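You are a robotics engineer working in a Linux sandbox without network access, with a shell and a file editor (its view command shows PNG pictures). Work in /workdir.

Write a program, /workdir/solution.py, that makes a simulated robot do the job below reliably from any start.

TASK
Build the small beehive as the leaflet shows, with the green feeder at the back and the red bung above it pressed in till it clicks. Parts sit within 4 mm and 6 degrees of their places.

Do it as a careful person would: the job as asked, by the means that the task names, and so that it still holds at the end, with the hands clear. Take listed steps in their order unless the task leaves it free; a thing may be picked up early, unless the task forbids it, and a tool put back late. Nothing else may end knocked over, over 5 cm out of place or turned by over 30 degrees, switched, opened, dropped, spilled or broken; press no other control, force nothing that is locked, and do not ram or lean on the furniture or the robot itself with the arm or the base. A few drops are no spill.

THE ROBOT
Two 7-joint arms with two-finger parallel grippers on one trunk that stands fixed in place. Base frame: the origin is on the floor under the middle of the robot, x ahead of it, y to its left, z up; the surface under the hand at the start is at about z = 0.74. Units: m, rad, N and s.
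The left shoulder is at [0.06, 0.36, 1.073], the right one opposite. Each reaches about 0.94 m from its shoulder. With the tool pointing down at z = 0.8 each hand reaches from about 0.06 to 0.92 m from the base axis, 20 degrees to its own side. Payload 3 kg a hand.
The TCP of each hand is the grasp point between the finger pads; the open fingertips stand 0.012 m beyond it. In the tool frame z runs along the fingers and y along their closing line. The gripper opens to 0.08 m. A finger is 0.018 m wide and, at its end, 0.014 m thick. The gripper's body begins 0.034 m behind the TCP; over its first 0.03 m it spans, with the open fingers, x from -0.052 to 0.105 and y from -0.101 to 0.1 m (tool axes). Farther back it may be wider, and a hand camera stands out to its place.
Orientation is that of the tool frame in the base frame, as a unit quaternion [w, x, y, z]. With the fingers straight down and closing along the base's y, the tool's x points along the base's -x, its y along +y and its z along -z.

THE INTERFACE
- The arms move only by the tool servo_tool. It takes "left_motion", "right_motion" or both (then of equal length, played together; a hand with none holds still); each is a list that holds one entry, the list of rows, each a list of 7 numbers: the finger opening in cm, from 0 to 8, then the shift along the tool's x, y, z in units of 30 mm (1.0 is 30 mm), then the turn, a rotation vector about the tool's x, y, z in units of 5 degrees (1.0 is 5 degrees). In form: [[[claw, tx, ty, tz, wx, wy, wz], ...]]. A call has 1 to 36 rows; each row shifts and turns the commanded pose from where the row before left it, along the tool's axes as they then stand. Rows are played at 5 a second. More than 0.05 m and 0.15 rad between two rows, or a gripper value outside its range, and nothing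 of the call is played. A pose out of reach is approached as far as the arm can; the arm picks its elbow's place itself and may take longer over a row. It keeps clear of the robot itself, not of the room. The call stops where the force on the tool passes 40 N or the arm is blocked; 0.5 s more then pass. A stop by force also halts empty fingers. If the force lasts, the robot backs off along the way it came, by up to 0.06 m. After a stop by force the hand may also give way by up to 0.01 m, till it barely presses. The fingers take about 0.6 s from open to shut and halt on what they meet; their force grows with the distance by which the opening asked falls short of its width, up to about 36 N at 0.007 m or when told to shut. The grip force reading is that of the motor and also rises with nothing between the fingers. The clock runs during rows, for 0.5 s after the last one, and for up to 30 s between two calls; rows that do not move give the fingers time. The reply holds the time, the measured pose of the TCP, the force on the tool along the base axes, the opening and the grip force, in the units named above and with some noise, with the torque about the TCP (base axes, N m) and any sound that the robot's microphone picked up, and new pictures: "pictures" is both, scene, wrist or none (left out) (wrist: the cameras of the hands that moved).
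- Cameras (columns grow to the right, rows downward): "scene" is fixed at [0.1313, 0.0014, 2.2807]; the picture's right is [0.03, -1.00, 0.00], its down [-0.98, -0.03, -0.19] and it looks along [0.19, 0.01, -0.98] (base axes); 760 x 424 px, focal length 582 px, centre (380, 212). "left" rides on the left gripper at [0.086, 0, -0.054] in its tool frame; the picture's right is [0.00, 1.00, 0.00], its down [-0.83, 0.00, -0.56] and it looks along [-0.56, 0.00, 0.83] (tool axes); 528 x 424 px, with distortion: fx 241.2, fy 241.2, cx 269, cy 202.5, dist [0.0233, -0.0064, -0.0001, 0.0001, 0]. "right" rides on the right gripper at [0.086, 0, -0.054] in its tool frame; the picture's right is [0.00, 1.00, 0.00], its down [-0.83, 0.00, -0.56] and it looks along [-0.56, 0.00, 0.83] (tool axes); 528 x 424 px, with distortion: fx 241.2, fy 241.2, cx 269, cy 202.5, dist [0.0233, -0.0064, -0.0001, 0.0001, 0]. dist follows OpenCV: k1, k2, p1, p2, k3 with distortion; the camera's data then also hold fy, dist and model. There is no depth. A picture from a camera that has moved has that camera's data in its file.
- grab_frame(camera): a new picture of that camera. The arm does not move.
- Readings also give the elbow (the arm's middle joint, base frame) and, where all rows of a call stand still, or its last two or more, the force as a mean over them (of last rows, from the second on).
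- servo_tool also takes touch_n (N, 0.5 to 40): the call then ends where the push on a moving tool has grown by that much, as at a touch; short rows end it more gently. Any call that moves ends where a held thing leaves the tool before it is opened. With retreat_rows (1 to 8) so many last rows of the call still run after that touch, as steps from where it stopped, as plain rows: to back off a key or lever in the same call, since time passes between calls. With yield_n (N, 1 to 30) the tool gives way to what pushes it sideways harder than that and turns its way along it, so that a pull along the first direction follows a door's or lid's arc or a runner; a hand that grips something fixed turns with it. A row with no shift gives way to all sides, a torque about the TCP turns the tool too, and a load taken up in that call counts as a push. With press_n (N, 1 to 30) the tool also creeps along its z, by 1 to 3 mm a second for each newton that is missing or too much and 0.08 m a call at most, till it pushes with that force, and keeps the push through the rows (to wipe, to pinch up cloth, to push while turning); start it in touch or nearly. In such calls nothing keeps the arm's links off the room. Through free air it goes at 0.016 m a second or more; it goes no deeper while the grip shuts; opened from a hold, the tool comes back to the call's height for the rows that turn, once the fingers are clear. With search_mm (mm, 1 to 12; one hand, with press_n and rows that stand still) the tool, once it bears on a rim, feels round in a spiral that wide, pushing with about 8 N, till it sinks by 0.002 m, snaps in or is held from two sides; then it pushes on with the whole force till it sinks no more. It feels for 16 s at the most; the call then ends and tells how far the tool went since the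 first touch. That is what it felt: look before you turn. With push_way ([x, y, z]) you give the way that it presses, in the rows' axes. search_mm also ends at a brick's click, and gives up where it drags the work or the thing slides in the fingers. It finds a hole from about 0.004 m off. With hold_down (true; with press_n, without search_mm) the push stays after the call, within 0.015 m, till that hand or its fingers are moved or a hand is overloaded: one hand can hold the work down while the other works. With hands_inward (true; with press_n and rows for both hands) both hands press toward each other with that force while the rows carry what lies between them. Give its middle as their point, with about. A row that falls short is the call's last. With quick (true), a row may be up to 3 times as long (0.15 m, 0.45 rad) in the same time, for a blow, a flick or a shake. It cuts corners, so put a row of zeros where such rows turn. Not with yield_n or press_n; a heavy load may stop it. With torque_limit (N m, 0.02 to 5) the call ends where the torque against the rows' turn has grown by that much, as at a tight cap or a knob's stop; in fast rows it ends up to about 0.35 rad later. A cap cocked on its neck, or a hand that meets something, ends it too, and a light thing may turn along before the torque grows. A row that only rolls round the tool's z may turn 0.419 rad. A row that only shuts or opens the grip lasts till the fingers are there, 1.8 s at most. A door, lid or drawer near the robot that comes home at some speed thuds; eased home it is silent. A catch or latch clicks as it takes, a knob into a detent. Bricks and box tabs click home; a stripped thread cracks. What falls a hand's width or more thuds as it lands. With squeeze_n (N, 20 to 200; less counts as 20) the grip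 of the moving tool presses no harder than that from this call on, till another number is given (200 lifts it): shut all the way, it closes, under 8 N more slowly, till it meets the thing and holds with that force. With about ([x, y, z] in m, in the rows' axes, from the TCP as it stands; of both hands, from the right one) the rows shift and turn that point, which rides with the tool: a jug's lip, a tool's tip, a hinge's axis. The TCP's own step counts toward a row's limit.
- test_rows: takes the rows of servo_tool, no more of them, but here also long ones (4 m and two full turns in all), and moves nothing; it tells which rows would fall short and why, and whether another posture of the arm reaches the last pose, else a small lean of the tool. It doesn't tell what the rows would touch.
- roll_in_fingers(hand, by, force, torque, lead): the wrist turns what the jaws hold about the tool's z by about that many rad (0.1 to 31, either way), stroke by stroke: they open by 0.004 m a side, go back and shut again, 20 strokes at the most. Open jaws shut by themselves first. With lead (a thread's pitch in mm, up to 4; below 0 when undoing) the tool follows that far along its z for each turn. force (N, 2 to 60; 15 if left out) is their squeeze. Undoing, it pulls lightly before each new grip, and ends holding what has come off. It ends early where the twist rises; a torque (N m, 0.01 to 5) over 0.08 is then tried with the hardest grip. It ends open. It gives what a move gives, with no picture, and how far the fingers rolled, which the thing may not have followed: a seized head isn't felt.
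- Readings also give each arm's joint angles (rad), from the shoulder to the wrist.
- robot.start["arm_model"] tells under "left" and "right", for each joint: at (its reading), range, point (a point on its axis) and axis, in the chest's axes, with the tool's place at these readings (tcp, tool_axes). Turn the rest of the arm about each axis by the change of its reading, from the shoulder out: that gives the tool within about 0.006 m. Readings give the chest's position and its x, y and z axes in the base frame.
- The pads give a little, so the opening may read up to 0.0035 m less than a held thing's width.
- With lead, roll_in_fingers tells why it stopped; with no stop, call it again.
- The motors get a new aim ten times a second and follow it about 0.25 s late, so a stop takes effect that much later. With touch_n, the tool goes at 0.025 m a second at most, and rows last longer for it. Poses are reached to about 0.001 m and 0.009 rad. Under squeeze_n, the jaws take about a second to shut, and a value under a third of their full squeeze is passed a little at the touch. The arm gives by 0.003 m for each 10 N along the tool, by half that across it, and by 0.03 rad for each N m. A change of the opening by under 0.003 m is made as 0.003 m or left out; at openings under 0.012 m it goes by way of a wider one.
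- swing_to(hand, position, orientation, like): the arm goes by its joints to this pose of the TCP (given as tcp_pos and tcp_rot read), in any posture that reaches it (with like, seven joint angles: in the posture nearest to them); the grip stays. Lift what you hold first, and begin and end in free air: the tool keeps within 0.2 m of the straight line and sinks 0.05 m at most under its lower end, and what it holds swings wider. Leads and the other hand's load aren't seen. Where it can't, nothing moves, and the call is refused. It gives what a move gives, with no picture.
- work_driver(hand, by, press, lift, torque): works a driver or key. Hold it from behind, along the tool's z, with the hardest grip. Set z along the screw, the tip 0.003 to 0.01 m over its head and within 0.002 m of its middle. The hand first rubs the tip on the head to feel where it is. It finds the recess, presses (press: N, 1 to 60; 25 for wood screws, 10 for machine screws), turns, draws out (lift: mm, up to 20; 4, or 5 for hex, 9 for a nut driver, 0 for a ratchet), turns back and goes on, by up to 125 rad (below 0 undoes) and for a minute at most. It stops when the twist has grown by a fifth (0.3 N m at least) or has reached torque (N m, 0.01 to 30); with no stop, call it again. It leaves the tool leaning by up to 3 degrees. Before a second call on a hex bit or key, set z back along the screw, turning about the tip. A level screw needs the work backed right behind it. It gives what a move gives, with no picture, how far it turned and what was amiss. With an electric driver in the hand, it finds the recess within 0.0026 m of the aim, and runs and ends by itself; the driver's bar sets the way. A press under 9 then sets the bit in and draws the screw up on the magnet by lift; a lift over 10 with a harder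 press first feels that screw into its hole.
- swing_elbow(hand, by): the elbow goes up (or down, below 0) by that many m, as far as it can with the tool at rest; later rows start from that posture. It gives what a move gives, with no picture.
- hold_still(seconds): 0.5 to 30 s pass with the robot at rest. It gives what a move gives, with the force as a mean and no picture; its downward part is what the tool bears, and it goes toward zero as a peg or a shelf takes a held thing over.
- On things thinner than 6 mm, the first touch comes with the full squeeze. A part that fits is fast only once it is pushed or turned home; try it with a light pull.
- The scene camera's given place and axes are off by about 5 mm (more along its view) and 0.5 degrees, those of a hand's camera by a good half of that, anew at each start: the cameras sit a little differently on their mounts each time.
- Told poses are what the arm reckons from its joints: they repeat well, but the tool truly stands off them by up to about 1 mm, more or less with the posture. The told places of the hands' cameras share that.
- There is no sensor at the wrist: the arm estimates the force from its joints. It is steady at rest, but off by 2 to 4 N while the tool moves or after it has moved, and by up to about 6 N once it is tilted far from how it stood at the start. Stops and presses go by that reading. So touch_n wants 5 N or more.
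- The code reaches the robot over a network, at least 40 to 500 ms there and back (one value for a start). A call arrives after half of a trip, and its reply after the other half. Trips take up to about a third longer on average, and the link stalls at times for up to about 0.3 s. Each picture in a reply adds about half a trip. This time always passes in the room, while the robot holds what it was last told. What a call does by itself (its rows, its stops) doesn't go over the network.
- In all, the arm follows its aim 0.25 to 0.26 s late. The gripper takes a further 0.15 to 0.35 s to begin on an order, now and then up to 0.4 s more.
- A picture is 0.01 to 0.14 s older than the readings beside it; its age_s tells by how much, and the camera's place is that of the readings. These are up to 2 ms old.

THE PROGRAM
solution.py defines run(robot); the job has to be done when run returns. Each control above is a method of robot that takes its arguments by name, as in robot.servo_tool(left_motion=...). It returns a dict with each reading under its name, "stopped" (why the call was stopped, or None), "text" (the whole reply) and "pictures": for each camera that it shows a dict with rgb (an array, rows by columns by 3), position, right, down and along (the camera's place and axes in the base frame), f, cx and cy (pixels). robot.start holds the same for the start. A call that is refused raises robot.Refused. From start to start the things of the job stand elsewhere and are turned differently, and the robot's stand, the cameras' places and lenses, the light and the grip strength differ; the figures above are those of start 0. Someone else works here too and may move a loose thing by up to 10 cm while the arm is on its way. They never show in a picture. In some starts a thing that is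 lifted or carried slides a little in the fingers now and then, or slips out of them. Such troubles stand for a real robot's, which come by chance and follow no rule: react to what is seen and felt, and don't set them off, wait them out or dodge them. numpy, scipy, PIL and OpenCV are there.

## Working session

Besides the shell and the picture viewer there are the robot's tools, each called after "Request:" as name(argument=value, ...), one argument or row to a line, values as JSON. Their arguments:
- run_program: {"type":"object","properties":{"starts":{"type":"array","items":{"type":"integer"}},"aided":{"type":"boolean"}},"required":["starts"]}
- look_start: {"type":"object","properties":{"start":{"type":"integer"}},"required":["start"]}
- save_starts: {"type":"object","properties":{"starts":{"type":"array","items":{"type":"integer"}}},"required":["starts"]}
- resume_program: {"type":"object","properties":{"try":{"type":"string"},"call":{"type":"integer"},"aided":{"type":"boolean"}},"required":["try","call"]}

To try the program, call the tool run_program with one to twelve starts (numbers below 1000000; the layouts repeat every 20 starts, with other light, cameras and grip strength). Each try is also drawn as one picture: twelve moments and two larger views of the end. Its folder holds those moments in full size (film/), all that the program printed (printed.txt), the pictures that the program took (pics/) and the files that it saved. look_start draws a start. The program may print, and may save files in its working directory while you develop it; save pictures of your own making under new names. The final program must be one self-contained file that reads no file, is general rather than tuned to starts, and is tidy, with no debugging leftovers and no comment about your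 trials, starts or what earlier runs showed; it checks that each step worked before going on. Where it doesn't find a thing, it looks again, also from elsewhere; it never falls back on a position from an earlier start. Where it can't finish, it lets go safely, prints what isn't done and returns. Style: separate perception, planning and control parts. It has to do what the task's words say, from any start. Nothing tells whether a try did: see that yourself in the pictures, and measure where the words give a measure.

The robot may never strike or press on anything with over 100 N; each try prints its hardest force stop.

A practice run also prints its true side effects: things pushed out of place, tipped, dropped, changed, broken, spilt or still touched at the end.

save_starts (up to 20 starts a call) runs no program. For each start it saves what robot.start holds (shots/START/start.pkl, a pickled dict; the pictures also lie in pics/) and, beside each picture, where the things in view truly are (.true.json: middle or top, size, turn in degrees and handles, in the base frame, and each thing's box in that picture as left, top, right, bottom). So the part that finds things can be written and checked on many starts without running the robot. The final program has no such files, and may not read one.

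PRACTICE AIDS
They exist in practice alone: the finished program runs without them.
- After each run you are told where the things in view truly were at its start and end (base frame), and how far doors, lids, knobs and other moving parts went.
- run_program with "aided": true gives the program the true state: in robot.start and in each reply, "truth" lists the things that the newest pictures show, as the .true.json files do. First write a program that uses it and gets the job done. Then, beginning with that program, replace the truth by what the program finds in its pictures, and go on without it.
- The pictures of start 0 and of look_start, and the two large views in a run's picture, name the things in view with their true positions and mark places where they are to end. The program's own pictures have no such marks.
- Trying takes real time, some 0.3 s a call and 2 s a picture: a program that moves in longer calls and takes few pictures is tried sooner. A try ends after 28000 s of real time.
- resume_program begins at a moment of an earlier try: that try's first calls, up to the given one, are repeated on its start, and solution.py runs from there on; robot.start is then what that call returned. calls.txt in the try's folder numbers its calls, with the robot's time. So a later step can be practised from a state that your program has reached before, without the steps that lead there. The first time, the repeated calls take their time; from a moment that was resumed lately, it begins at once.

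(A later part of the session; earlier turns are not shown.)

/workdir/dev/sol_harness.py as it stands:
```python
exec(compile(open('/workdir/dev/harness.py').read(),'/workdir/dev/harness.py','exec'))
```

```bash
cd /workdir; cat dev/plan; cat dev/resume.py; cp dev/sol_harness.py solution.py; cat dev/faults.py | head -40
```

```text
048_start521 237 1
# resumes at a state snapshot; dev/plan holds "run call [parts to install]" lines, picked by the hand positions
def _run(robot):
    r=dict(robot.r.hold_still(seconds=0.5)); here=np.r_[r['left_tcp_pos'],r['right_tcp_pos']]; best=None
    for l in open('/workdir/dev/plan'):
        run,n,count=l.split(); f=sorted(glob.glob('/workdir/runs/%s/d/%03d_state_*.pkl'%(run,int(n))))[0]; d=pickle.load(open(f,'rb'))
        e=norm(here-np.r_[d['arms']['left'][4]['left_tcp_pos'],d['arms']['right'][4]['right_tcp_pos']])
        if best is None or e<best[0]: best=e,f,d,int(count),int(n)
    e,f,d,count,N[0]=best; robot.start=dict(r,arm_model=d['model']); b=Builder(robot); part=restore(b,f); NOTE('RESUME',f,e)
    for a in b.arms.values(): a.reading=r
    try:
        i=b.parts.index(part)
        if 'find' in f: b.find(part)
        for p in b.parts[i:i+count]: b.persist(p,b.install)
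        if count>1: b.persist(b.stand,b.put_back)
        print('done')
    except Trouble as t: print('Stopped',t)
    b.withdraw()
Builder.ATTEMPTS=2
# practice only: opens the fingers during a lift or carry, to practise finding and picking up dropped parts
DROPS=[] and [[0,3,8,10],[1,4,9,8],[2,7,10,9],[5,6,0,9],[3,8,9,7],[2,4,1,8],[6,5,8,9]]   # indices into Builder.parts
def fault(proxy,k):
    b=B[0]
    if not DROPS or not b: return None
    if not FAULT:
        seed=int(abs(sum(proxy.start['left_tcp_pos'])+3*sum(proxy.start['right_tcp_pos']))*1e4)+SEED
        FAULT['rng']=R=np.random.default_rng(seed); FAULT['todo']={b.parts[i]:R.uniform(50,200) if R.random()<.65 else R.uniform(200,340) for i in DROPS[R.integers(len(DROPS))]}
        NOTE('FAULTS',[(p.name,round(d)) for p,d in FAULT['todo'].items()])
    side='left' if 'left_motion' in k else 'right'; arm=b.arms[side]; rows=k[side+'_motion'][0]
    if arm.held not in FAULT['todo']: return None
    way=np.cumsum(norm(np.array(rows)[:,1:4],axis=1)*30); left=FAULT['todo'][arm.held]
    if way[-1]<left or 'touch_n' in k:
        FAULT['todo'][arm.held]-=way[-1]; return None
    del FAULT['todo'][arm.held]; at=max(0,int(np.searchsorted(way,left))-1)
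    new=[list(r) for r in rows[:at+2]]+[[0.]*7 for _ in range(2)]
    for r in new[at:]: r[0]=(arm.grip.width+8)/10
    new+=[[0.]*7 for _ in range(5)]
    r=dict(proxy.r.servo_tool(**{side+'_motion':[new[:36]]},pictures='none')); r['stopped']='INJECTED drop at row %d of %d'%(at,len(rows))
    return r
SEED=7
```

Request:
resume_program(
  try="048_start521",
  call=237,
  aided=true,
)

```text
start 521: the program ran to its end; ended at 968 s after 99 calls; force stops 0; side effects: none; picture: runs/051_start521/film.png
truly, at the start (base frame, m): hive floor middle [0.703, 0.128, 0.767], turned 90.0 degrees; entrance block middle [0.563, 0.558, 0.748], turned 143.0 degrees; hive body middle [0.717, 0.341, 0.796], turned -81.0 degrees; comb frame middle [0.436, 0.415, 0.793], turned -10.0 degrees; comb frame middle [0.43, 0.382, 0.793], turned -10.0 degrees; comb frame middle [0.419, 0.315, 0.793], turned -10.0 degrees; comb frame middle [0.413, 0.281, 0.793], turned -10.0 degrees; frame feeder middle [0.425, 0.348, 0.793], turned -10.0 degrees; crown board middle [0.418, -0.109, 0.751], turned -10.0 degrees; queen cage middle [0.546, -0.382, 0.767], turned 124.0 degrees; hive roof middle [0.644, -0.09, 0.782], turned 81.0 degrees; feed bung middle [0.387, -0.307, 0.75], turned 168.0 degrees; frame stand middle [0.425, 0.348, 0.789], turned -10.0 degrees; cage block middle [0.47, -0.275, 0.755], turned -90.0 degrees
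truly, at the end (base frame, m): hive floor middle [0.703, 0.128, 0.767], turned 90.0 degrees; entrance block middle [0.779, 0.127, 0.776], turned 90.0 degrees; hive body middle [0.686, 0.128, 0.84], turned -90.0 degrees; comb frame middle [0.652, 0.128, 0.844], turned -90.0 degrees; comb frame middle [0.686, 0.127, 0.844], turned -90.0 degrees; comb frame middle [0.418, 0.311, 0.793], turned -10.0 degrees; comb frame middle [0.412, 0.278, 0.793], turned -10.0 degrees; frame feeder middle [0.618, 0.129, 0.844], turned -90.0 degrees; crown board middle [0.418, -0.109, 0.751], turned -10.0 degrees; queen cage middle [0.546, -0.382, 0.767], turned 124.0 degrees; hive roof middle [0.644, -0.09, 0.782], turned 81.0 degrees; feed bung middle [0.387, -0.307, 0.75], turned 168.0 degrees; frame stand middle [0.424, 0.344, 0.789], turned -10.0 degrees
done
```

View /workdir/runs/051_start521/film.png

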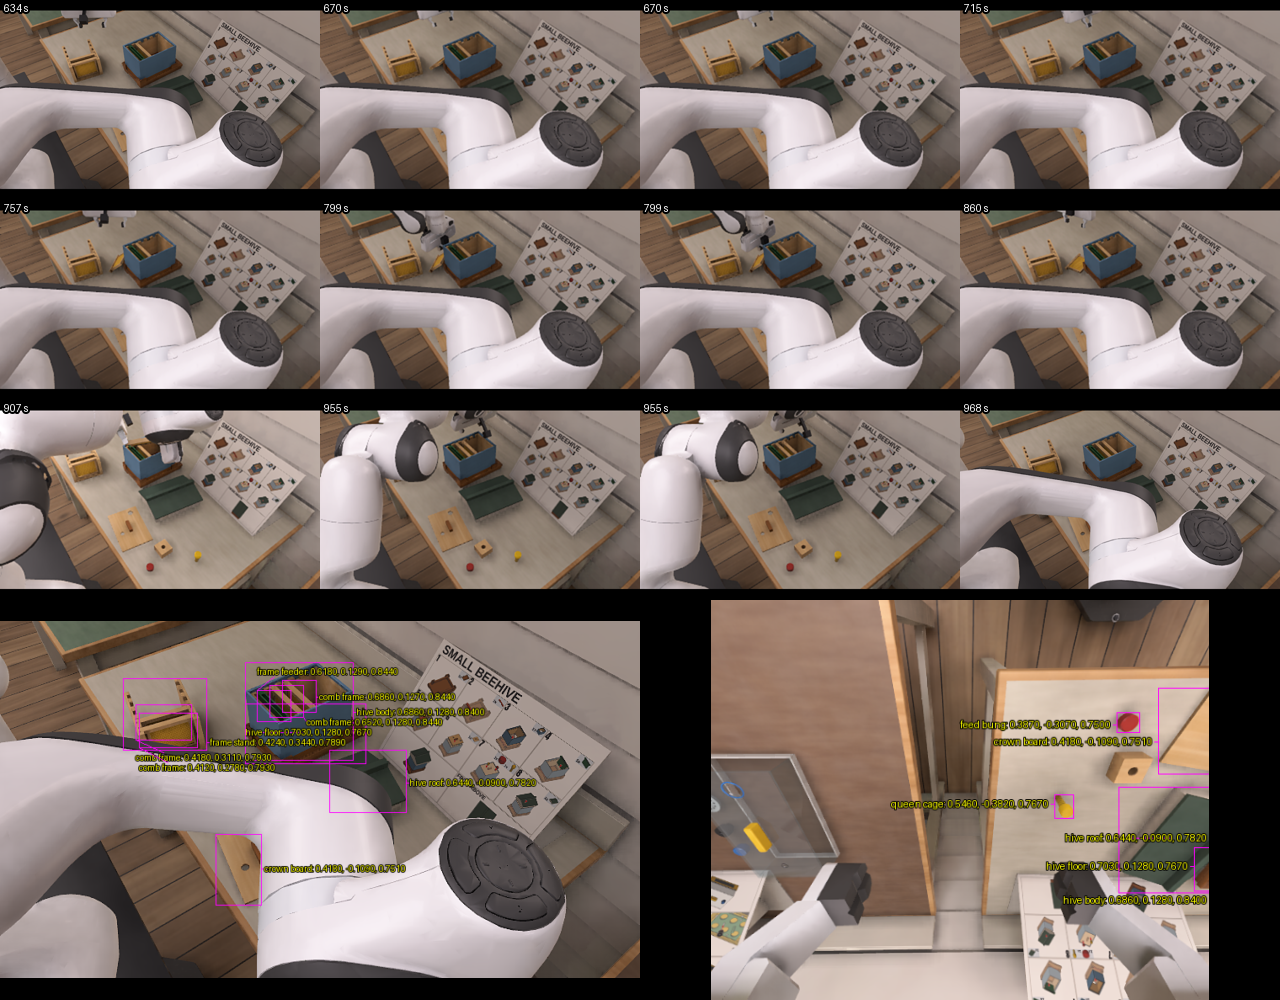

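```bash
cd /workdir; grep -v "^ *[0-9]* *\(servo\|grab\|swing\)" runs/051_start521/log.txt | tail -40 | cut -c1-200; cat runs/051_start521/printed.txt | tail
```

```text
260  744   short ['left hand out of reach, approached as far as the arm can: row 1']
263  750   short ['left hand out of reach, approached as far as the arm can: row 1']
264  752   short ['left hand out of reach, approached as far as the arm can: row 1']
267  758   short ['left hand out of reach, approached as far as the arm can: row 1']
268  760   short ['left hand out of reach, approached as far as the arm can: row 1']
269  760 locate floor True 0.75 [703.2 127.5 767.5] 89.6 0.9s
269  760 locate frame stand True 0.65 [423.9 343.5 788.8] -9.8 0.3s
269  760 landed comb frame 0.65 [-97.4 -87.1   0.9 122.1 -54.7 -25.1] 3.4s
269  760 landed comb frame 0.66 [-97.5 -87.2   1.  122.4 -54.9 -24.9] 3.6s
269  760 fallen comb frame True [578.2 249.9 773.8] 132 11.2s
269  760 plan comb frame None 0.2s
269  760 room_for comb frame None 0.0s
269  760 way_out comb frame ('comb frame', 'left', 0, array([-36.7,  25.7,  19.9]), 0, array([ 75. , 129.9,   0. ]), array([ 0.,  0., -0.])) 13.1s
271  792   short ['left hand out of reach, approached as far as the arm can: row 1']
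272  794   short ['left hand out of reach, approached as far as the arm can: row 1']
280  822   short ['left hand out of reach, approached as far as the arm can: row 1']
281  824   short ['left hand out of reach, approached as far as the arm can: row 1']
286  835   short ['left hand out of reach, approached as far as the arm can: row 1']
287  836   short ['left hand out of reach, approached as far as the arm can: row 1']
288  836 locate floor True 0.74 [703.1 127.7 767.4] 89.7 0.9s
288  836 locate frame stand True 0.65 [423.8 343.7 788.8] -9.8 0.4s
288  836 landed comb frame 0.91 [ 92.2  87.8 -55.9 -78.8  48.2 -49.1] 3.8s
288  836 landed comb frame 0.92 [ 92.   87.7 -55.2 -79.7  48.7 -48.8] 4.0s
288  836 fallen comb frame True [579.3 258.8 746.7] 90 13.4s
288  836 plan comb frame ('left', 7.7, array([65.7, -8.2, 81. ]), 90) 1.4s
291  864 locate comb frame True 0.72 [578.5 258.5 746.7] 27.2 0.4s
298  879 held comb frame 0.79 [-0.9 -0.1 -0.4  0.4 -0.1 -0. ] 0.3s
302  894   short ['left hand out of reach, approached as far as the arm can: row 1']
303  895   short ['left hand out of reach, approached as far as the arm can: row 1']
306  902 held comb frame 0.79 [-0.4 -0.6 -0.5  0.9  0.1  0.6] 0.3s
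319  933   short ['right hand out of reach, approached as far as the arm can: row 1']
321  934 held comb frame 0.76 [-0.9 -0.1  0.3  0.1 -0.9 -0.2] 0.1s
321  934 hive floor 0.66 [-0.8  0.   0.1  0.1  0.  -0.2] entrance block [779.9 126.2 775.7] 0.4s
323  942   lowered comb frame [ 0.  -0.4 -0.9 -0.1  0.  -0.2] 0
324  942 held comb frame 0.65 [ 0.1 -0.   0.1 -0.   0.3  0. ] 0.0s
332  955 hive floor 0.68 [ 0.2  0.3 -0.1  0.   0.   0.1] entrance block [779.6 126.5 775.6] 0.8s
332  955 landed comb frame 0.77 [-0.7 -0.9  0.2 -0.1  0.5 -0.1] 0.9s
332  955 PRINT done
335  968   short ['right hand out of reach, approached as far as the arm can: row 1']
335  968 END real 251
done
```

```bash
cd /workdir; rm dev/resume.py; cp -r dev/src dev/src_051; cat dev/src/a_geometry.py dev/src/b_shapes.py
```

```text
"""Builds the small beehive of the leaflet with two arms and their hand cameras.

Lengths are in mm and angles in degrees. A pose is a 4 x 4 matrix, in the base frame unless
its name says otherwise. The file runs from the bottom layer up: geometry, the shapes of the
parts, perception, planning, control, and last the job itself.
"""
import re
from collections import namedtuple
from contextlib import contextmanager, suppress
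from functools import cached_property, lru_cache
from itertools import chain, islice, product
from operator import attrgetter

import cv2
import numpy as np
from numpy.linalg import inv, norm
from scipy.ndimage import binary_opening, distance_transform_edt, gaussian_filter, label
from scipy.spatial import KDTree
from scipy.spatial.transform import Rotation


# ==========================================================================================
# Geometry
# ==========================================================================================

def shift(x=0.0, y=0.0, z=0.0):
    pose = np.eye(4)
    pose[:3, 3] = x, y, z
    return pose


def turn(x=0.0, y=0.0, z=0.0):
    """The pose that turns by this rotation vector."""
    pose = np.eye(4)
    pose[:3, :3] = cv2.Rodrigues(np.radians([x, y, z]))[0]
    return pose


def motion(six):
    """The pose with this shift and rotation vector."""
    return shift(*six[:3]) @ turn(*six[3:])


def offset(first, second):
    """Shift and rotation vector from one pose to another, in the axes of the first."""
    step = inv(first) @ second
    return np.r_[step[:3, 3], Rotation.from_matrix(step[:3, :3]).as_rotvec(degrees=True)]


def apply(pose, points):
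    return points @ pose[:3, :3].T + pose[:3, 3]


def raised(pose, height):
    return shift(z=height) @ pose


def wrap(angle):
    return (angle + 180.0) % 360.0 - 180.0


def bearing(vector):
    return np.degrees(np.arctan2(vector[1], vector[0]))


def slant(pose):
    """The angle between the pose's z axis and straight up."""
    return np.degrees(np.arccos(np.clip(pose[2, 2], -1.0, 1.0)))


class Solid:
    """A convex body of one material between two polygons with equally many corners."""

    def __init__(self, first, second, material):
        self.material = material
        self.corners = np.vstack([first, second]).astype(float)
        count = len(first)
        ring = np.arange(count)
        following = np.roll(ring, -1)
        faces = [ring, ring + count, *np.c_[ring, following, following + count, ring + count]]
        self.faces = [self.corners[face] for face in faces]
        self.planes = np.array([self._plane(face) for face in self.faces])
        ends = np.r_[ring, ring + count, ring], np.r_[following, following + count, ring + count]
        self.edges = np.stack([self.corners[ends[0]], self.corners[ends[1]]], axis=1)

    def _plane(self, polygon):
        middle = polygon.mean(axis=0)
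        normal = np.cross(polygon - middle, np.roll(polygon, -1, axis=0) - middle).sum(axis=0)
        normal *= np.sign(normal @ (middle - self.corners.mean(axis=0))) / norm(normal)
        return np.r_[normal, normal @ middle]

    def contains(self, points):
        return np.all(points @ self.planes[:, :3].T < self.planes[:, 3], axis=1)

    def meet(self, origin, rays):
        """How far along each ray it enters the solid (inf if never), and through which face."""
        rate = self.planes[:, :3] @ rays.T
        rate[rate == 0] = 1e-12
        reach = (self.planes[:, 3] - self.planes[:, :3] @ origin)[:, None] / rate
        entries = np.where(rate < 0, reach, -np.inf)
        entry, leave = entries.max(axis=0), np.where(rate > 0, reach, np.inf).min(axis=0)
        return np.where((0 < entry) & (entry < leave), entry, np.inf), entries.argmax(axis=0)


def prism(polygon, axis, low, high, material):
    """A polygon drawn out along one axis (0, 1 or 2)."""
    return Solid(*(np.insert(np.array(polygon, float), axis, at, axis=1) for at in (low, high)),
                 material)


def box(x0, x1, y0, y1, z0, z1, material):
    return prism([(x0, y0), (x1, y0), (x1, y1), (x0, y1)], 2, z0, z1, material)


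def cone(lower_radius, upper_radius, z0, z1, material, x=0.0, y=0.0):
    angles = np.linspace(0, 2 * np.pi, 28, endpoint=False)
    rims = ([(x + radius * np.cos(a), y + radius * np.sin(a), z) for a in angles]
            for radius, z in ((lower_radius, z0), (upper_radius, z1)))
    return Solid(*rims, material)


class Shape:
    """A rigid thing as convex solids. Turned by `period` about its z, it is the same again."""

    def __init__(self, solids, period=180):
        self.solids, self.period = solids, period
        self.corners = np.vstack([solid.corners for solid in solids])
        self.low, self.high = self.corners.min(axis=0), self.corners.max(axis=0)
        self.middle = (self.low + self.high) / 2
        self.radius = norm(self.corners - self.middle, axis=1).max()

    @cached_property
    def edge_points(self):
        """Points about 1.5 mm apart on all edges, and the direction of the edge at each."""
        points, ways = [], []
        for start, end in np.vstack([solid.edges for solid in self.solids]):
            length = norm(end - start)
            count = max(1, int(length / 1.5))
            points.append(start + np.outer((np.arange(count) + 0.5) / count, end - start))
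            ways.append(np.tile((end - start) / length, (count, 1)))
        return np.vstack(points), np.vstack(ways)

    @cached_property
    def skin(self):
        """Points strewn evenly over the outer faces, with their normals and materials."""
        chance, share = np.random.default_rng(0), min(6, self.radius / 10) ** 2
        found = []
        for solid in self.solids:
            for face, plane in zip(solid.faces, solid.planes):
                for second, third in zip(face[1:], face[2:]):
                    area = norm(np.cross(second - face[0], third - face[0])) / 2
                    mixes = chance.dirichlet((1, 1, 1), int(area / share + chance.random()))
                    found += [(point, plane[:3], solid.material)
                              for point in mixes @ [face[0], second, third]]
        points, normals, materials = map(np.array, zip(*found))
        covered = np.any([solid.contains(points + normals / 100) for solid in self.solids], axis=0)
        order = chance.permutation(np.flatnonzero(~covered))
        return points[order], normals[order], materials[order]

    @cached_property
    def cloud(self):
        """Points on the edges and faces, for keeping the hand clear of them."""
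        points, normals, _ = self.skin
        return np.vstack([self.edge_points[0][::2], points[normals[:, 2] > -0.5]])

    def symmetries(self):
        return [turn(z=angle) for angle in range(0, 360, self.period or 15)]


class Thing:
    """A shape, where it is believed to be, and the thing that it sits in (if any)."""

    def __init__(self, name, shape, pose=None, carrier=None):
        self.name, self.shape, self.pose, self.carrier = name, shape, pose, carrier

    @property
    def middle(self):
        return apply(self.pose, self.shape.middle)

    @property
    def heights(self):
        return apply(self.pose, self.shape.corners)[:, 2]

    def intrudes(self, other):
        """Whether a good share of this thing lies well inside the other."""
        points, normals, _ = self.shape.skin
        inner = apply(inv(other.pose) @ self.pose, (points - 2.5 * normals)[:300])
        return np.any([solid.contains(inner) for solid in other.shape.solids], axis=0).mean() > 0.08


def cast(things, origin, rays):
    """Depth, material and upward part of the surface normal where rays first meet a thing."""
    depth, upward = np.full(len(rays), np.inf), np.ones(len(rays))
    material = np.full(len(rays), "table", dtype=object)
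    units = rays / norm(rays, axis=1, keepdims=True)
    for thing in things:
        near = np.flatnonzero(
            norm(np.cross(units, thing.middle - origin), axis=1) < thing.shape.radius)
        if not near.size:
            continue
        own_origin, own_rays = apply(inv(thing.pose), origin), rays[near] @ thing.pose[:3, :3]
        for solid in thing.shape.solids:
            distance, face = solid.meet(own_origin, own_rays)
            first = distance < depth[near] - 1e-6
            hit = near[first]
            depth[hit], material[hit] = distance[first], solid.material
            upward[hit] = solid.planes[face[first], :3] @ thing.pose[2, :3]
    return depth, material, upward


def from_above(things, xs, ys):
    """Height (-inf where there is nothing) and material of the things at these places."""
    far = 1e6
    rays = np.c_[xs - xs.mean(), ys - ys.mean(), np.full(len(xs), -far)] / far
    depth, material, _ = cast(things, np.array([xs.mean(), ys.mean(), far]), rays)
    return far - depth, material


def distance_to_segment(point, start, end):
    """As seen from above."""
    way, to_point = (end - start)[:2], (point - start)[:2]
    return norm(to_point - way * np.clip(to_point @ way / max(way @ way, 1e-9), 0, 1))


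# ==========================================================================================
# The parts and the hand. Each part stands on z = 0 of its own frame; +y is the hive's back.
# ==========================================================================================

SIDES = (-1, 1)
SLOT_PITCH = 34.0


def floor_shape():
    solids = [box(-80, 80, -144.6, 109.7, 14, 28, "brown"),
              box(-57.5, 57.5, 87, 101, 28, 44, "brown")]
    for s in SIDES:
        solids += [box(s * 50, s * 76, -143.6, 108.7, 0, 14, "brown"),
                   box(s * 57.5, s * 71.5, -85.8, 101, 28, 44, "brown"),
                   box(s * 65.5, s * 71.5, -101, -85.8, 28, 42.3, "brown")]
    for s, e in product(SIDES, SIDES):
        guide = np.array([(0, 28), (7.7, 28), (7.7, 55), (3, 55), (0, 52)])
        solids += [prism((guide + (72.5, 0)) * (s, 1), 1, e * 75.2, e * 110, "brown"),
                   prism((guide + (102, 0)) * (e, 1), 0, s * 52, s * 72.7, "brown")]
    return Shape(solids, period=360)


def entrance_shape():
    return Shape([box(-64.5, 64.5, -7, 7, 8.3, 15.4, "red"),
                  *(box(s * 14.3, s * 64.5, -7, 7, 0, 8.3, "red") for s in SIDES)])


def rack_solids(bottom, top):
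    """Two notched walls on which five frames hang."""
    solids = []
    for s in SIDES:
        solids.append(box(s * 57.5, s * 65.5, -87, 87, 0, bottom, "pine"))
        for middle in np.arange(-2.5, 3) * SLOT_PITCH:
            tooth = np.array([(-9, bottom), (-9, top - 2), (-7, top),
                              (7, top), (9, top - 2), (9, bottom)]) + (middle, 0)
            solids.append(prism(tooth, 0, s * 57.5, s * 65.5, "pine"))
    return solids


def body_shape():
    solids = rack_solids(93.3, 105.3)
    wall = np.array([(0, 0), (6, 0), (6, 113.3), (1.4, 113.3), (0, 111.8)])
    for s in SIDES:
        solids += [prism((wall + (65.5, 0)) * (s, 1), 1, -101, 101, "blue"),
                   prism((wall + (95, 0)) * (s, 1), 0, -71.5, 71.5, "blue"),
                   box(-65.5, 65.5, s * 87, s * 95, 0, 105.3, "pine")]
    return Shape(solids)


def stand_shape():
    solids = [box(-71.5, 71.5, -87, 87, 0, 5, "pine")]
    for s in SIDES:
        solids += [box(s * 57.4, s * 65.5, -87, 87, 5, 86, "pine"),
                   box(s * 65.5, s * 71.5, -87, 87, 5, 98, "pine")]
        for middle in np.arange(-2.5, 3) * SLOT_PITCH:
            y0, y1 = np.clip([middle - 8.6, middle + 8.6], -87, 87)
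            solids.append(box(s * 57.4, s * 65.5, y0, y1, 86, 98, "pine"))
    return Shape(solids)


def comb_shape():
    return Shape([box(-64.5, 64.5, -7.5, 7.5, 76, 86, "pine"),
                  box(-46.5, 46.5, -6, 6, 0, 6, "pine"),
                  box(-46.5, 46.5, -3, 3, 6, 76, "wax"),
                  *(box(s * 46.5, s * 52.5, -6, 6, 0, 76, "pine") for s in SIDES)])


def feeder_shape():
    return Shape([box(-64.5, 64.5, -7.5, 7.5, 76, 86, "green"),
                  box(-52.5, 52.5, -7.5, 7.5, 0, 76, "green"),
                  box(-49.3, 49.3, -4.4, 4.4, 84, 86.02, "trough")])


FEED_HOLE, CAGE_HOLE = (30.0, 68.2), (-36.0, -17.1)


def board_shape():
    return Shape([box(-64.7, 64.7, -94.3, 94.3, 0, 5.6, "pine"),
                  box(-6.6, 6.6, -24.6, 24.6, 5.6, 22.4, "brown"),
                  cone(10.3, 10.3, 4, 5.62, "hole", *FEED_HOLE),
                  cone(7.5, 7.5, 4, 5.62, "hole", *CAGE_HOLE)], period=360)


def cage_shape():
    return Shape([cone(5.1, 6.6, 0, 3.5, "yellow"), cone(6.6, 6.6, 3.5, 40.8, "yellow"),
                  cone(11.6, 11.6, 40.8, 55.6, "yellow")], period=0)


def bung_shape():
    return Shape([cone(9.8, 9.8, 0, 6, "cork"), cone(14, 14, 6, 18.4, "crimson"),
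                  cone(14, 12, 18.4, 20.2, "crimson")], period=0)


def roof_shape():
    return Shape([box(-7.7, 7.7, -115.5, 115.5, 62, 81.8, "slate"),
                  prism([(-80, 0), (80, 0), (80, 36), (0, 61.6), (-80, 36)], 1, -110, 110, "white"),
                  *(prism([(0, 67.6), (s * 87, 39.5), (s * 87, 33.8), (0, 61.9)],
                          1, -116.3, 116.3, "slate") for s in SIDES)])


def block_shape():
    return Shape([box(-25, 25, -25, 25, 0, 30, "pine"), cone(8, 8, 28, 30.02, "dark")], period=90)


def hand_boxes(opening):
    """Fingers, casing, camera and wrist as rows (x0, x1, y0, y1, z0, z1) in the tool frame."""
    boxes = [(-25, 25, -101, 101, -100, -34), (-52, -20, -17, 17, -100, -38),
             (20, 108, -16, 16, -100, -50), (-50, 50, -50, 50, -300, -100)]
    for s, (thickness, tip) in product(SIDES, ((14.5, 12), (18.5, -3), (22.5, -9), (27, -15))):
        faces = sorted([s * opening / 2, s * (opening / 2 + thickness)])
        boxes.append((-9, 9, *faces, -34, tip))
    return np.array(boxes, float)


@lru_cache(maxsize=None)
def hand_shape(opening):
    """The hand with a margin round it, for leaving out what it hides in a picture."""
    grown = hand_boxes(opening) + np.tile([-2.5, 2.5], 3)
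    return Shape([box(*limits, "robot") for limits in grown])
```

```bash
cd /workdir; cat dev/src/d_planning.py
```

```text
# ==========================================================================================
# Planning
# ==========================================================================================

DOWN = turn(y=180)
LEAFLET_HEIGHT = 270.0


def tool_pose(position, heading, pitch=0.0):
    """Fingers down, the camera behind them as seen along the heading; pitch lifts them ahead."""
    return shift(*position) @ turn(z=heading) @ turn(y=-pitch) @ DOWN


def viewpoint(target, distance, heading, pitch):
    """The tool pose at which the hand's camera looks at the target from that far."""
    return tool_pose(target, heading, pitch) @ shift(-86 + 0.56 * distance, 0, 54 - 0.83 * distance)


class Reach:
    """What one arm can reach with its elbow up."""

    def __init__(self, side, start):
        self.sign = 1 if side == "left" else -1
        self.shoulder = 1000 * np.add(start["chest position"], start["arm_model"][side]["point"][0])

    def _split(self, pose):
        """Position, lean from straight down and heading, counted as the last joint gets there."""
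        axis = np.cross([0, 0, -1], pose[:3, 2])
        lean = axis / max(norm(axis), 1e-9) * (180 - slant(pose))
        heading = bearing((turn(*-lean) @ pose)[:3, 1]) - 90
        neutral = self.neutral_heading(self._flange(pose))
        return np.r_[pose[:3, 3], lean, neutral + wrap(heading - neutral)]

    def neutral_heading(self, place):
        """The hand's heading over that place with the last joint in the middle of its range."""
        return bearing(place[:2] - self.shoulder[:2]) - 45 * self.sign

    @staticmethod
    def _flange(pose):
        return pose[:3, 3] - 210 * pose[:3, 2]

    def line(self, start, goal, stride):
        """Poses along the straight way, turning the way round that the last joint allows."""
        first, step = self._split(start), self._split(goal) - self._split(start)
        count = 1 + int(max(norm(step[:3]) / stride, (norm(step[3:6]) + abs(step[6])) / 7.5))
        return [motion(at[:6]) @ turn(z=at[6]) @ DOWN
                for at in first + np.outer(np.arange(1, count + 1) / count, step)]

    def strain(self, pose):
        """0 for a comfortable pose, more near the limits of the elbow or last joint, inf beyond."""
        outward = self._flange(pose) - self.shoulder
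        across = outward - pose[:3, 2] * (outward @ pose[:3, 2])
        stretch = norm(outward - 88 * across / norm(across))
        twist = abs(self._split(pose)[6] - self.neutral_heading(self._flange(pose)))
        return (squeeze(stretch - 228, 30) + squeeze(704 - stretch, 30) + squeeze(150 - twist, 30)
                + twist / 500 + max(0, -self.sign * pose[1, 3]) / 200)

    def column_strain(self, pose, height):
        """The worst strain on the way straight up from the pose."""
        return max(self.strain(raised(pose, rise)) for rise in np.linspace(0, height, 4))


def squeeze(room, comfortable):
    """The cost of having less room than is comfortable."""
    return np.inf if room < 0 else 2 * max(0.0, 1 - room / comfortable)


class Grip:
    """A tool pose in a part's frame, with the fingers' reading on the part and opening round it."""

    def __init__(self, cost, pose, width, opening):
        self.cost, self.pose, self.width, self.opening = cost, pose, width, opening


def top_grips(width, opening, spots, headings, pitches=(0, 12, -12, 24, -24)):
    """Grips from above at spots (x, y, height of the fingertips, cost)."""
    def pose(x, y, tips, heading, pitch):
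        angle = np.radians(pitch)
        return tool_pose((x, y, tips + 12 * np.cos(angle) + 9 * abs(np.sin(angle))), heading, pitch)

    return [Grip(cost, pose(x, y, tips, heading, pitch), width, opening)
            for (x, y, tips, cost), heading, pitch in product(spots, headings, pitches)]


def pinches(width, points, frames):
    """Grips from all round at the points, closing along the y axis of one of the frames."""
    return [Grip(back / 8, shift(*point) @ frame @ turn(y=angle) @ turn(z=flip) @ shift(z=-back),
                 width, width + 14) for point, frame, angle, flip, back
            in product(points, frames, range(0, 360, 15), (0, 180), (0, 4, 6.5, 8.5))]


# How a part is handled: its grips when upright and when it has fallen over, how far above its seat
# it can first touch the hive and where the fit gets snug, how far it may slide home once let go,
# and whether it hides the hive from the hand's camera.
Handling = namedtuple("Handling", "grips pinches entry snug fall hides",
                      defaults=((), 0, 0, 0, False))

ALONG_X, ALONG_Y, ALL_ROUND = (0, 180), (90, -90), range(0, 360, 15)
ACROSS_Y, ACROSS_Z = [np.eye(4)], [turn(x=90)]
ACROSS_ANY = [turn(z=angle) for angle in range(0, 180, 15)]

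ENTRANCE = Handling(
    top_grips(13.2, 26, [(x, 0, 2.5, abs(x) / 30) for x in (0, 13, -13, 26, -26, 38, -38, 57, -57)],
              ALONG_X, (0, 12, -12, 24, -24, -36, -45)),
    pinches(13.2, [(x, 0, 7.7) for x in (30, -30, 52, -52)], ACROSS_Y)
    + pinches(14.6, [(x, 0, 7.7) for x in (30, -30, 52, -52)], ACROSS_Z), entry=27, snug=27)
BODY = Handling(
    top_grips(13.5, 34, [(s * 64.5, 0, z, (z - 83) / 20) for s in SIDES for z in (83, 90)], ALONG_Y)
    + top_grips(13.5, 34, [(0, s * 94, z, (z - 70) / 20) for s in SIDES for z in (83, 90)],
                ALONG_X), entry=11, snug=11, hides=True)
FRAME = Handling(
    top_grips(14, 20, [(x, 0, 73, abs(x) / 30) for x in (0, 25, -25)]
              + [(x, 0, 81, 3) for x in (0, 40, -40)], ALONG_X),
    pinches(9.5, [(s * 63.5, 0, 81) for s in SIDES], ACROSS_Z)
    + pinches(13, [(-46, 0, 40), (46, 0, 40), (-46, 0, 6), (46, 0, 6), (0, 0, 6), (-56, 0, 80),
                   (56, 0, 80)], ACROSS_Y), entry=96, snug=24, fall=20)
BOARD = Handling(top_grips(13.5, 32, [(0, 0, 7.5, 0)], ALONG_Y), entry=8, snug=8, hides=True)
CAGE = Handling(top_grips(22.5, 40, [(0, 0, 43, 0)], ALL_ROUND),
                pinches(12.5, [(0, 0, 22)], ACROSS_ANY), entry=41, snug=41)
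BUNG = Handling(top_grips(26.5, 42, [(0, 0, 8.5, 0)], ALL_ROUND),
                pinches(26.5, [(0, 0, 16), (0, 0, 11)], ACROSS_ANY), entry=6, snug=6, fall=3)
ROOF = Handling(top_grips(15.8, 34, [(0, 0, 69, 0)], ALONG_Y), entry=15, snug=15, hides=True)
STAND = Handling(top_grips(13.5, 32, [(s * 64.5, y, 72, abs(y) / 40)
                                      for s in SIDES for y in (0, 87, -87)], ALONG_Y))


class Part(Thing):
    """A thing that can be handled. If it belongs in the hive, it has a seat in a receiver."""

    def __init__(self, name, shape, pose, handling, receiver=None, seat=None, carrier=None):
        super().__init__(name, shape, pose, carrier)
        self.handling, self.receiver, self.seat = handling, receiver, seat
        self.seated = False
        self.failures = []  # The arms and tool poses with which taking it went wrong.
        self.rests = []  # The poses in which it has lain, each with what it sat in.
        self.nudges = 0

    @property
    def home(self):
        return self.receiver.pose @ self.seat

    @property
    def leans(self):
        """Whether it rests on none of its faces; a round part lies well any way round."""
        return bool(self.shape.period) and np.abs(self.pose[2, :3]).max() < 0.94

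    @contextmanager
    def tried_with(self, side, grip):
        """Counts this arm and grip among the failures, unless the block runs to its end."""
        self.failures.append((side, self.pose @ grip.pose))
        yield
        self.failures.pop()

    def is_over_home(self, aside, proud, tilt=20):
        """Whether it is turned as at home, with top, corners and tilt off by less than that."""
        top = np.r_[self.shape.middle[:2], self.shape.high[2]]
        period = self.shape.period
        twist = wrap(offset(self.home, self.pose)[5] * 360 / period) * period / 360 if period else 0
        return (norm((apply(self.pose, top) - apply(self.home, top))[:2]) < aside
                and np.max(self.heights - apply(self.home, self.shape.corners)[:, 2]) < proud
                and abs(twist) < 5 and slant(self.pose) < tilt)


def cloud_of(things):
    return np.vstack([apply(thing.pose, thing.shape.cloud) for thing in things])


def closed_grips(part, spots):
    """Poses of the closed fingertips at spots in the base frame, as grips on the part."""
    return [Grip(grip.cost, inv(part.pose) @ grip.pose, 0, 0)
            for grip in top_grips(0, 0, spots, ALL_ROUND, (0, 15, -15, 30, -30))]


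def drag_grips(part):
    """Ways to bear on the part from above; others after each nudge."""
    cloud, middle = cloud_of([part]), part.middle[:2]
    outer = apply(part.pose, np.roll(part.shape.skin[0], 12 * part.nudges, axis=0)[:12])[:, :2]
    return closed_grips(part, [(*at, under.max() + 2, norm(at - middle) / 40)
                               for at in (middle, *(0.75 * outer + 0.25 * middle))
                               if (under := cloud[norm(cloud[:, :2] - at, axis=1) < 17, 2]).size])


def push_grips(part, goal):
    """Ways to stand the fingertips behind the part, for pushing it toward the goal."""
    frame = shift(*part.middle) @ turn(z=bearing((goal - part.pose)[:2, 3]))
    x, y, z = apply(inv(frame), cloud_of([part])).T
    spots = [(x[abs(y - aside) < 17].min() - 17, aside, z.min() + 4)
             for aside in np.linspace(y.min() + 6, y.max() - 6, 5)]
    return closed_grips(part, [(*apply(frame, np.array(at)), abs(at[1]) / 20) for at in spots])


def clearance(tool, opening, cloud):
    """How far the hand stays from the points; all but the fingers must keep 3 mm more."""
    x0, x1, y0, y1, _, z1 = hand_boxes(opening).T
    x, y, z = (cloud @ tool[:3, :3] - tool[:3, 3] @ tool[:3, :3]).T
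    near = (abs(x - 28) < 95) & (abs(y) < 115) & (z < np.where(abs(x) < 20, 23, -20))
    x, y, z = x[near, None], y[near, None], z[near, None]
    gaps = np.maximum(0, [np.maximum(x0 - x, x - x1), np.maximum(y0 - y, y - y1), z - z1])
    return np.min(norm(gaps, axis=0) - 3 * (z1 < -30), initial=11)


def lowest_point(tool, opening):
    boxes = hand_boxes(opening).reshape(-1, 3, 2)
    return tool[2, 3] + (boxes * tool[2, :3, None]).min(axis=2).sum(axis=1).min()


def lean_cost(tool):
    """The cost of not pointing the fingers straight down."""
    lean = 180 - slant(tool)
    return lean / 40 if lean < 50 else np.inf


Grasp = namedtuple("Grasp", "cost side grip")
# A way to seat a held part: in which of its symmetric poses, and how far short of home to let go.
Placing = namedtuple("Placing", "cost symmetry short")
# Where a held part is offered to the other hand, and how that takes it.
Handover = namedtuple("Handover", "cost pose grasp")
# A move of a part over the table, as a shift and rotation vector in its own axes.
Slide = namedtuple("Slide", "part grasp step")
Option = namedtuple("Option", "cost pose")
by_cost = attrgetter("cost")


def cheapest(options):
    return min((option for option in options if option.cost < np.inf), key=by_cost, default=None)


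def stepped(pose, distance, heading):
    """The pose moved that far over the table."""
    return shift(*distance * turn(z=heading)[:2, 0]) @ pose


class Planner:
    """Chooses arms, grips and ways from what the world model holds."""

    HANDOVERS, HANDOVER_OPENING = 2, 18

    def __init__(self, reaches, world):
        self.reaches, self.world = reaches, world

    def _cloud_near(self, place, without):
        cloud = cloud_of(self.world.all_but(without))
        return cloud[norm(cloud[:, :2] - place[:2], axis=1) < 400]

    def holds(self, part, grips):
        """All ways to take hold of the part where it is by these grips, the easiest first."""
        own, others, found = cloud_of([part]), self._cloud_near(part.middle, [part]), []
        for grip in grips:
            tool = part.pose @ grip.pose
            cost = grip.cost + lean_cost(tool)
            if (cost == np.inf or lowest_point(tool, grip.opening) < self.world.table + 1
                    or clearance(tool, grip.opening, own) < 0.5):
                continue
            cost += squeeze(clearance(tool, grip.opening, others) - 1, 9)
            for side, reach in self.reaches.items():
                total = cost + reach.column_strain(tool, 130) + sum(
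                    3 * np.exp(-norm(offset(tool, pose)) / 40)
                    for arm, pose in part.failures if arm == side)
                if total < np.inf:
                    found.append(Grasp(total, side, grip))
        return sorted(found, key=by_cost)

    def placing(self, side, part, grip, slack=0):
        """The best way to seat the part, held by that grip; None if there is none.

        If the fingers need it, the part may be let go higher than it should by the slack.
        """
        handling, found = part.handling, []
        if lean_cost(part.home @ grip.pose) == np.inf:
            return None
        cloud = self._cloud_near(part.home[:3, 3], [part])
        for symmetry in part.shape.symmetries():
            tool = part.home @ symmetry @ grip.pose
            cost = lean_cost(tool) + self.reaches[side].column_strain(tool, handling.entry + 40)
            for short in range(handling.fall + slack + 1 if cost < np.inf else 0):
                room = clearance(raised(tool, short), grip.opening, cloud) - 1
                if room >= 0:
                    found.append(Placing(cost + squeeze(room, 9), symmetry, short))
                    break
        return cheapest(found)

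    def grasp(self, part):
        """The best arm and grip for both taking the part and seating it; None if there is none."""
        def best_of(grips, count):
            return cheapest(islice((
                grasp._replace(cost=grasp.cost + then.cost) for grasp in self.holds(part, grips)
                if (then := self._onward(grasp.side, part, grasp.grip, handovers))), count))

        handovers = self.HANDOVERS if slant(part.pose) > 20 else 0
        upright = best_of(part.handling.grips, 10)
        return upright if upright or not handovers else best_of(part.handling.pinches, 6)

    def _onward(self, side, part, grip, handovers):
        """How to seat a held part, or else to pass it on, at most that often; None if no way."""
        placing = self.placing(side, part, grip)
        return placing if placing or not handovers else self.handover(side, part, grip, handovers)

    def handover(self, side, part, grip, handovers):
        """How the other hand can take over the part, upright, from that grip; None if it can't."""
        def hand(held):
            return apply(held.pose, hand_shape(round(held.width + self.HANDOVER_OPENING)).cloud)

        def awkwardness(taking):
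            """The hands must neither point the same way nor straight at each other."""
            alike = grip.pose[:3, 2] @ taking.pose[:3, 2]
            return (taking.cost + lean_cost(taking.pose) + 4 * max(0.0, -0.3 - alike)
                    if -0.93 < alike < 0.8 else np.inf)

        def options():
            for taking in sorted(part.handling.grips, key=awkwardness):
                if awkwardness(taking) == np.inf:
                    break
                room = min(clearance(taking.pose, taking.width + self.HANDOVER_OPENING, giver),
                           clearance(grip.pose, grip.opening, hand(taking))) - 2
                if room >= 0 and (then := self._onward(other, part, taking, handovers - 1)):
                    cost, pose = self._meeting({side: grip, other: taking})
                    yield Handover(2 + cost + awkwardness(taking) + then.cost + squeeze(room, 6),
                                   pose, Grasp(0, other, taking))

        giver, other = hand(grip), "left" if side == "right" else "right"
        return cheapest(islice(options(), 8))

    def _meeting(self, grips):
        """The easiest pose of a part at which two hands, holding it so, point down and inward."""
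        left, right = (grips[side].pose[:3] for side in ("left", "right"))
        leftward, up = right[:, 2] - left[:, 2], -right[:, 2] - left[:, 2]
        axes = np.array([np.cross(leftward, up), leftward, up])
        level = np.eye(4)
        level[:3, :3] = axes / norm(axes, axis=1, keepdims=True)
        centred = level @ shift(*-(left[:, 3] + right[:, 3]) / 2)
        options = []
        for x, heading in product((480, 420, 540), (0, 20, -20, 40, -40)):
            pose = shift(x, 0, self.world.table + 320) @ turn(z=heading) @ centred
            strain = sum(self.reaches[side].strain(pose @ grip.pose @ shift(z=-back)) / 2
                         for side, grip in grips.items() for back in (0, 110))
            options.append(Option(strain + abs(heading) / 60, pose))
        return min(options, key=by_cost)

    def resting(self, side, part, grip):
        """A tool pose that sets a held part down where it has lain before, or on open table."""
        def tools():
            yield from (pose @ grip.pose for pose, _ in part.rests)
            for place in self.world.open_places(without=[part]):
                tool = tool_pose((*place, 0), reach.neutral_heading(place))
                heights = apply(tool @ inv(grip.pose), part.shape.corners)[:, 2]
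                yield raised(tool, self.world.table - min(lowest_point(tool, 0), *heights))

        reach = self.reaches[side]
        return next(tool for tool in tools()
                    if lean_cost(tool) + reach.column_strain(tool, 130) < np.inf)

    def pressing(self, part):
        """The arm and tool pose that lay the closed fingertips on the part's top, at home.

        A leaning tool tilts the part, so it leans only as much as the arm's reach demands.
        """
        def cost(choice):
            side, tool = choice
            return 180 - slant(tool) + self.reaches[side].column_strain(tool, 45)

        top = apply(part.home, np.array([0, 0, part.shape.high[2]]))
        tools = [tool_pose(top, heading, pitch) @ shift(-pitch / 3, 0, -12)
                 for heading, pitch in product(ALL_ROUND, range(-12, 13, 3))]
        return min(product(self.reaches, tools), key=cost)

    def slides(self, part, grips, goals, leaving=()):
        """For those goals that allow it, a way to slide the part there by one of the grips.

        On its way it may touch the things that it is leaving, and others no more than it does now.
        """
        def contacts(pose):
            points = apply(pose, part.shape.cloud[::3])
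            return np.isfinite(obstacles.query(points, distance_upper_bound=5)[0]).sum()

        def fits(pose):
            return (self.world.on_table(apply(pose, part.shape.cloud[::3])).mean() > 0.9
                    and contacts(pose) <= 1.5 * contacts(part.pose))

        holds, group = self.holds(part, grips), self.world.group(part)
        if not holds:
            return
        cloud = self._cloud_near(part.middle, group)
        obstacles = KDTree(self._cloud_near(part.middle, [*group, *leaving]))
        for goal in goals:
            step = offset(part.pose, goal)
            way = [part.pose @ motion(step * share) for share in np.linspace(1, 0.125, 8)]
            if not all(map(fits, way)):
                continue
            for grasp in holds[:30]:
                if all(clearance(tool, grasp.grip.opening, cloud) >= 1
                       and self.reaches[grasp.side].column_strain(tool, 130) < np.inf
                       for tool in way @ grasp.grip.pose):
                    yield Slide(part, grasp, step)
                    break

    def _movable_near(self, part):
        """The loose parts round the part, from itself outward."""
        return sorted((thing for thing in self.world.things if isinstance(thing, Part)
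                       and not thing.carrier and norm(thing.middle - part.middle) < 250),
                      key=lambda thing: norm(thing.middle - part.middle))

    def room_for(self, part):
        """A slide of the part, or else of a neighbour, after which it can be taken; or None."""
        for thing in self._movable_near(part) if slant(part.pose) < 20 else ():
            turns = (0, 30, -30, 60, -60) if thing is part else (0,)
            goals = [stepped(thing.pose, distance, way) @ turn(z=by)
                     for distance, by, way in product((40, 65, 90, 120), turns, range(0, 360, 30))]
            for slide in self.slides(thing, thing.handling.grips, goals):
                with self.world.supposing(thing, thing.pose @ motion(slide.step)):
                    if any(self.placing(grasp.side, part, grasp.grip)
                           for grasp in self.holds(part, part.handling.grips)[:4]
                           if slant(grasp.grip.pose) > 160 and grasp.cost < 2.5):
                        return slide
        return None

    def way_out(self, part):
        """A nudge of the part, or else a slide of a neighbour, that leaves it in more open table.

        A part that lies flat is dragged if it can be; one that leans follows only a push.
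        """
        def crowding(thing, goal):
            with self.world.supposing(thing, goal):
                others = cloud_of(self.world.all_but([part]) if thing is part else [thing])
                return np.sum(np.exp(-(norm((others - part.middle)[:, :2], axis=1) / 90) ** 2)) + 20

        for thing in self._movable_near(part):
            now = crowding(thing, thing.pose)
            goals = [Option(crowding(thing, goal) / now + distance / 600, goal)
                     for distance, way in product((50, 80, 110, 150), ALL_ROUND)
                     for goal in [stepped(thing.pose, distance, way)]]
            goals = [goal.pose for goal in sorted(goals, key=by_cost) if goal.cost < 0.9]
            if thing is part:
                drags = self.slides(part, drag_grips(part), goals)
                pushes = (slide for goal in goals
                          for slide in self.slides(part, push_grips(part, goal), [goal]))
                slides = chain(pushes, drags) if part.leans else chain(drags, pushes)
            else:
                slides = self.slides(thing, thing.handling.grips, goals, leaving=[part])
            if slide := next(slides, None):
                return slide
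        return None

    def viewpoint(self, side, target, distance, pitch, heading, other_arm):
        """A comfortable pose for looking at the target, as near to that heading as may be.

        It keeps above the leaflet, and half the distance from the other arm (shoulder, hand).
        """
        def option(by, far, lean):
            pose = viewpoint(target, far * distance, heading + by, pitch + lean)
            too_low = self.world.table + LEAFLET_HEIGHT - lowest_point(pose, 80)
            too_near = distance / 2 - distance_to_segment((pose @ shift(z=-140))[:3, 3], *other_arm)
            return Option(abs(by) / 40 + abs(far - 1) * 10 + abs(lean) / 15
                          + self.reaches[side].strain(pose)
                          + max(0, too_low) / 10 + max(0, too_near) / 10, pose)

        choices = product(range(-180, 180, 15), (1, 0.85), (0, -15, 15))
        return min((option(*choice) for choice in choices), key=by_cost).pose


def kit(table):
    """The loose things in groups, not yet in their places, and the parts in the leaflet's order."""
    rest = shift(z=table)
    floor = Thing("floor", floor_shape(), rest)
    stand = Part("frame stand", stand_shape(), rest, STAND)
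    entrance = Part("entrance block", entrance_shape(), rest, ENTRANCE, floor, shift(0, -94, 28))
    body = Part("body", body_shape(), rest, BODY, floor, shift(z=44))
    frames = [Part("comb frame" if source else "feeder", comb_shape() if source else feeder_shape(),
                   rest @ shift(0, source * SLOT_PITCH, 10.2), FRAME, body,
                   shift(0, slot * SLOT_PITCH, 17.3), carrier=stand)
              for source, slot in ((0, 2), (2, 1), (1, 0), (-1, -1), (-2, -2))]
    board = Part("crown board", board_shape(), rest, BOARD, body, shift(z=105.3))
    bung = Part("bung", bung_shape(), rest, BUNG, board, shift(*FEED_HOLE, -0.4))
    cage = Part("queen cage", cage_shape(), rest, CAGE, board, shift(*CAGE_HOLE, -34.9))
    roof = Part("roof", roof_shape(), rest, ROOF, body, shift(z=99))
    groups = [[floor], [body], [stand, *frames], [roof], [board], [entrance], [cage], [bung],
              [Thing("cage block", block_shape(), rest)]]
    return groups, [entrance, body, *frames, board, bung, cage, roof]
```

```bash
cd /workdir; cat dev/src/e_control.py
```

```text
# ==========================================================================================
# Control
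# ==========================================================================================

class Trouble(Exception):
    """A step did not work; the message says what was seen or felt."""


class OutOfReach(Trouble):
    """An arm stopped short of its goal without touching anything."""


class Arm:
    """One arm. It keeps track of the pose it was last told, since rows start from there."""

    ROWS_PER_CALL = 36
    BEDDING, HARDEST = 25, 36  # Pressing forces in N, after a click and before one.

    def __init__(self, robot, side):
        self.robot, self.side = robot, side
        self.reading = robot.start
        self.reach = Reach(side, robot.start)
        self.camera = Camera()
        self.aim, self.opening = self.pose, 80.0
        self.clicked = False
        self.held, self.grip = None, None

    @property
    def pose(self):
        w, x, y, z = self.reading[self.side + "_tcp_rot"]
        pose = shift(*1000 * np.array(self.reading[self.side + "_tcp_pos"]))
        pose[:3, :3] = Rotation.from_quat([x, y, z, w]).as_matrix()
        return pose

    @property
    def width(self):
        return 1000 * self.reading[self.side + "_gripper_width"]

    @property
    def force_down(self):
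        return self.reading[self.side + "_contact_force"][2]

    @property
    def joints(self):
        return self.reading[self.side + "_joint angles"]

    @property
    def wound_up(self):
        """Whether the shoulder's two turning joints have drifted toward their limits."""
        return max(abs(self.joints[0]), abs(self.joints[2])) > 1.7

    @property
    def hand(self):
        return Thing("hand", hand_shape(round(self.width)), self.pose)

    @property
    def middle(self):
        """The middle of the hand's casing."""
        return apply(self.pose, np.array([0, 0, -70]))

    def hold(self, part, grip):
        """Notes that the hand holds the part, as it is now believed to lie, by such a grip."""
        self.held = part
        self.grip = Grip(grip.cost, inv(part.pose) @ self.pose, grip.width, grip.opening)

    def move(self, goal, stride=40.0, **options):
        """Goes to the goal in a straight line; returns why it was stopped, or None."""
        poses = [self.aim, *self.reach.line(self.aim, goal, stride)]
        stop = self._play(poses + [poses[-1]], **options)
        drift = offset(self.aim, self.pose)
        self.aim = self.aim @ motion(drift * (1.0 if norm(drift[:3]) > 1.8 else 0.4))
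        return stop

    def feel(self, goal, force=9):
        """Goes slowly toward the goal; returns True if it touched something on the way."""
        return bool(self.move(goal, stride=5, touch_n=force))

    def press_home(self):
        """Presses down in small steps past a click, till the part is bedded; True if it clicked."""
        self.clicked, rest = False, self.force_down
        for _ in range(22):
            stop = self._play([self.aim, *[raised(self.aim, -2.0)] * 3])
            if stop or self.force_down - rest > (self.BEDDING if self.clicked else self.HARDEST):
                break
        return self.clicked

    def set_fingers(self, opening):
        """Opens or closes the fingers and waits till they are at rest."""
        self.opening = opening
        self._play([self.aim] * 2)
        for _ in range(3):
            width = self.width
            self._play([self.aim] * 2)
            if abs(self.width - width) < 1:
                break

    def raise_elbow(self):
        """Brings the elbow back up; left to itself, it drifts aside and winds the shoulder up."""
        for _ in range(2):
            if abs(self.joints[2]) > 0.45:
                with suppress(self.robot.Refused):
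                    self.reading = self.robot.swing_elbow(hand=self.side, by=0.3)
                self._follow_held()

    def unwind(self):
        """Swings to the same pose with the elbow up; this needs free air all round."""
        swing = np.radians(bearing(self.pose[:3, 3] - self.reach.shoulder))
        with suppress(self.robot.Refused):
            self.reading = self.robot.swing_to(
                hand=self.side, position=self.reading[self.side + "_tcp_pos"],
                orientation=self.reading[self.side + "_tcp_rot"],
                like=[swing, -0.4, 0, 2.5, 0, 1, swing])
            self.aim = self.pose

    def _play(self, poses, **options):
        units = np.repeat([30.0, 5.0], 3)
        for first in range(0, len(poses) - 1, self.ROWS_PER_CALL):
            batch = poses[first:first + self.ROWS_PER_CALL + 1]
            rows = [[self.opening / 10, *(offset(a, b) / units).tolist()]
                    for a, b in zip(batch, batch[1:])]
            try:
                self.reading = self.robot.servo_tool(
                    **{self.side + "_motion": [rows]}, pictures="none", **options)
            except self.robot.Refused as refusal:
                raise Trouble(f"a move of the {self.side} arm was refused ({refusal})") from None
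            self.clicked |= bool(re.search("heard: .*(snap|click)", self.reading["text"]))
            fell_short = "out of reach" in self.reading["text"]
            self.aim = self.pose if self.reading["stopped"] or fell_short else batch[-1]
            self._follow_held()
            if fell_short:
                raise OutOfReach(f"the {self.side} arm could not reach its goal")
            if self.reading["stopped"]:
                return self.reading["stopped"]
        return None

    def _follow_held(self):
        if part := self.held:
            part.pose = self.pose @ inv(self.grip.pose)
            if self.width < self.grip.width - 5:
                self.held = None
                raise Trouble(f"the {part.name} slipped out of the fingers")
```

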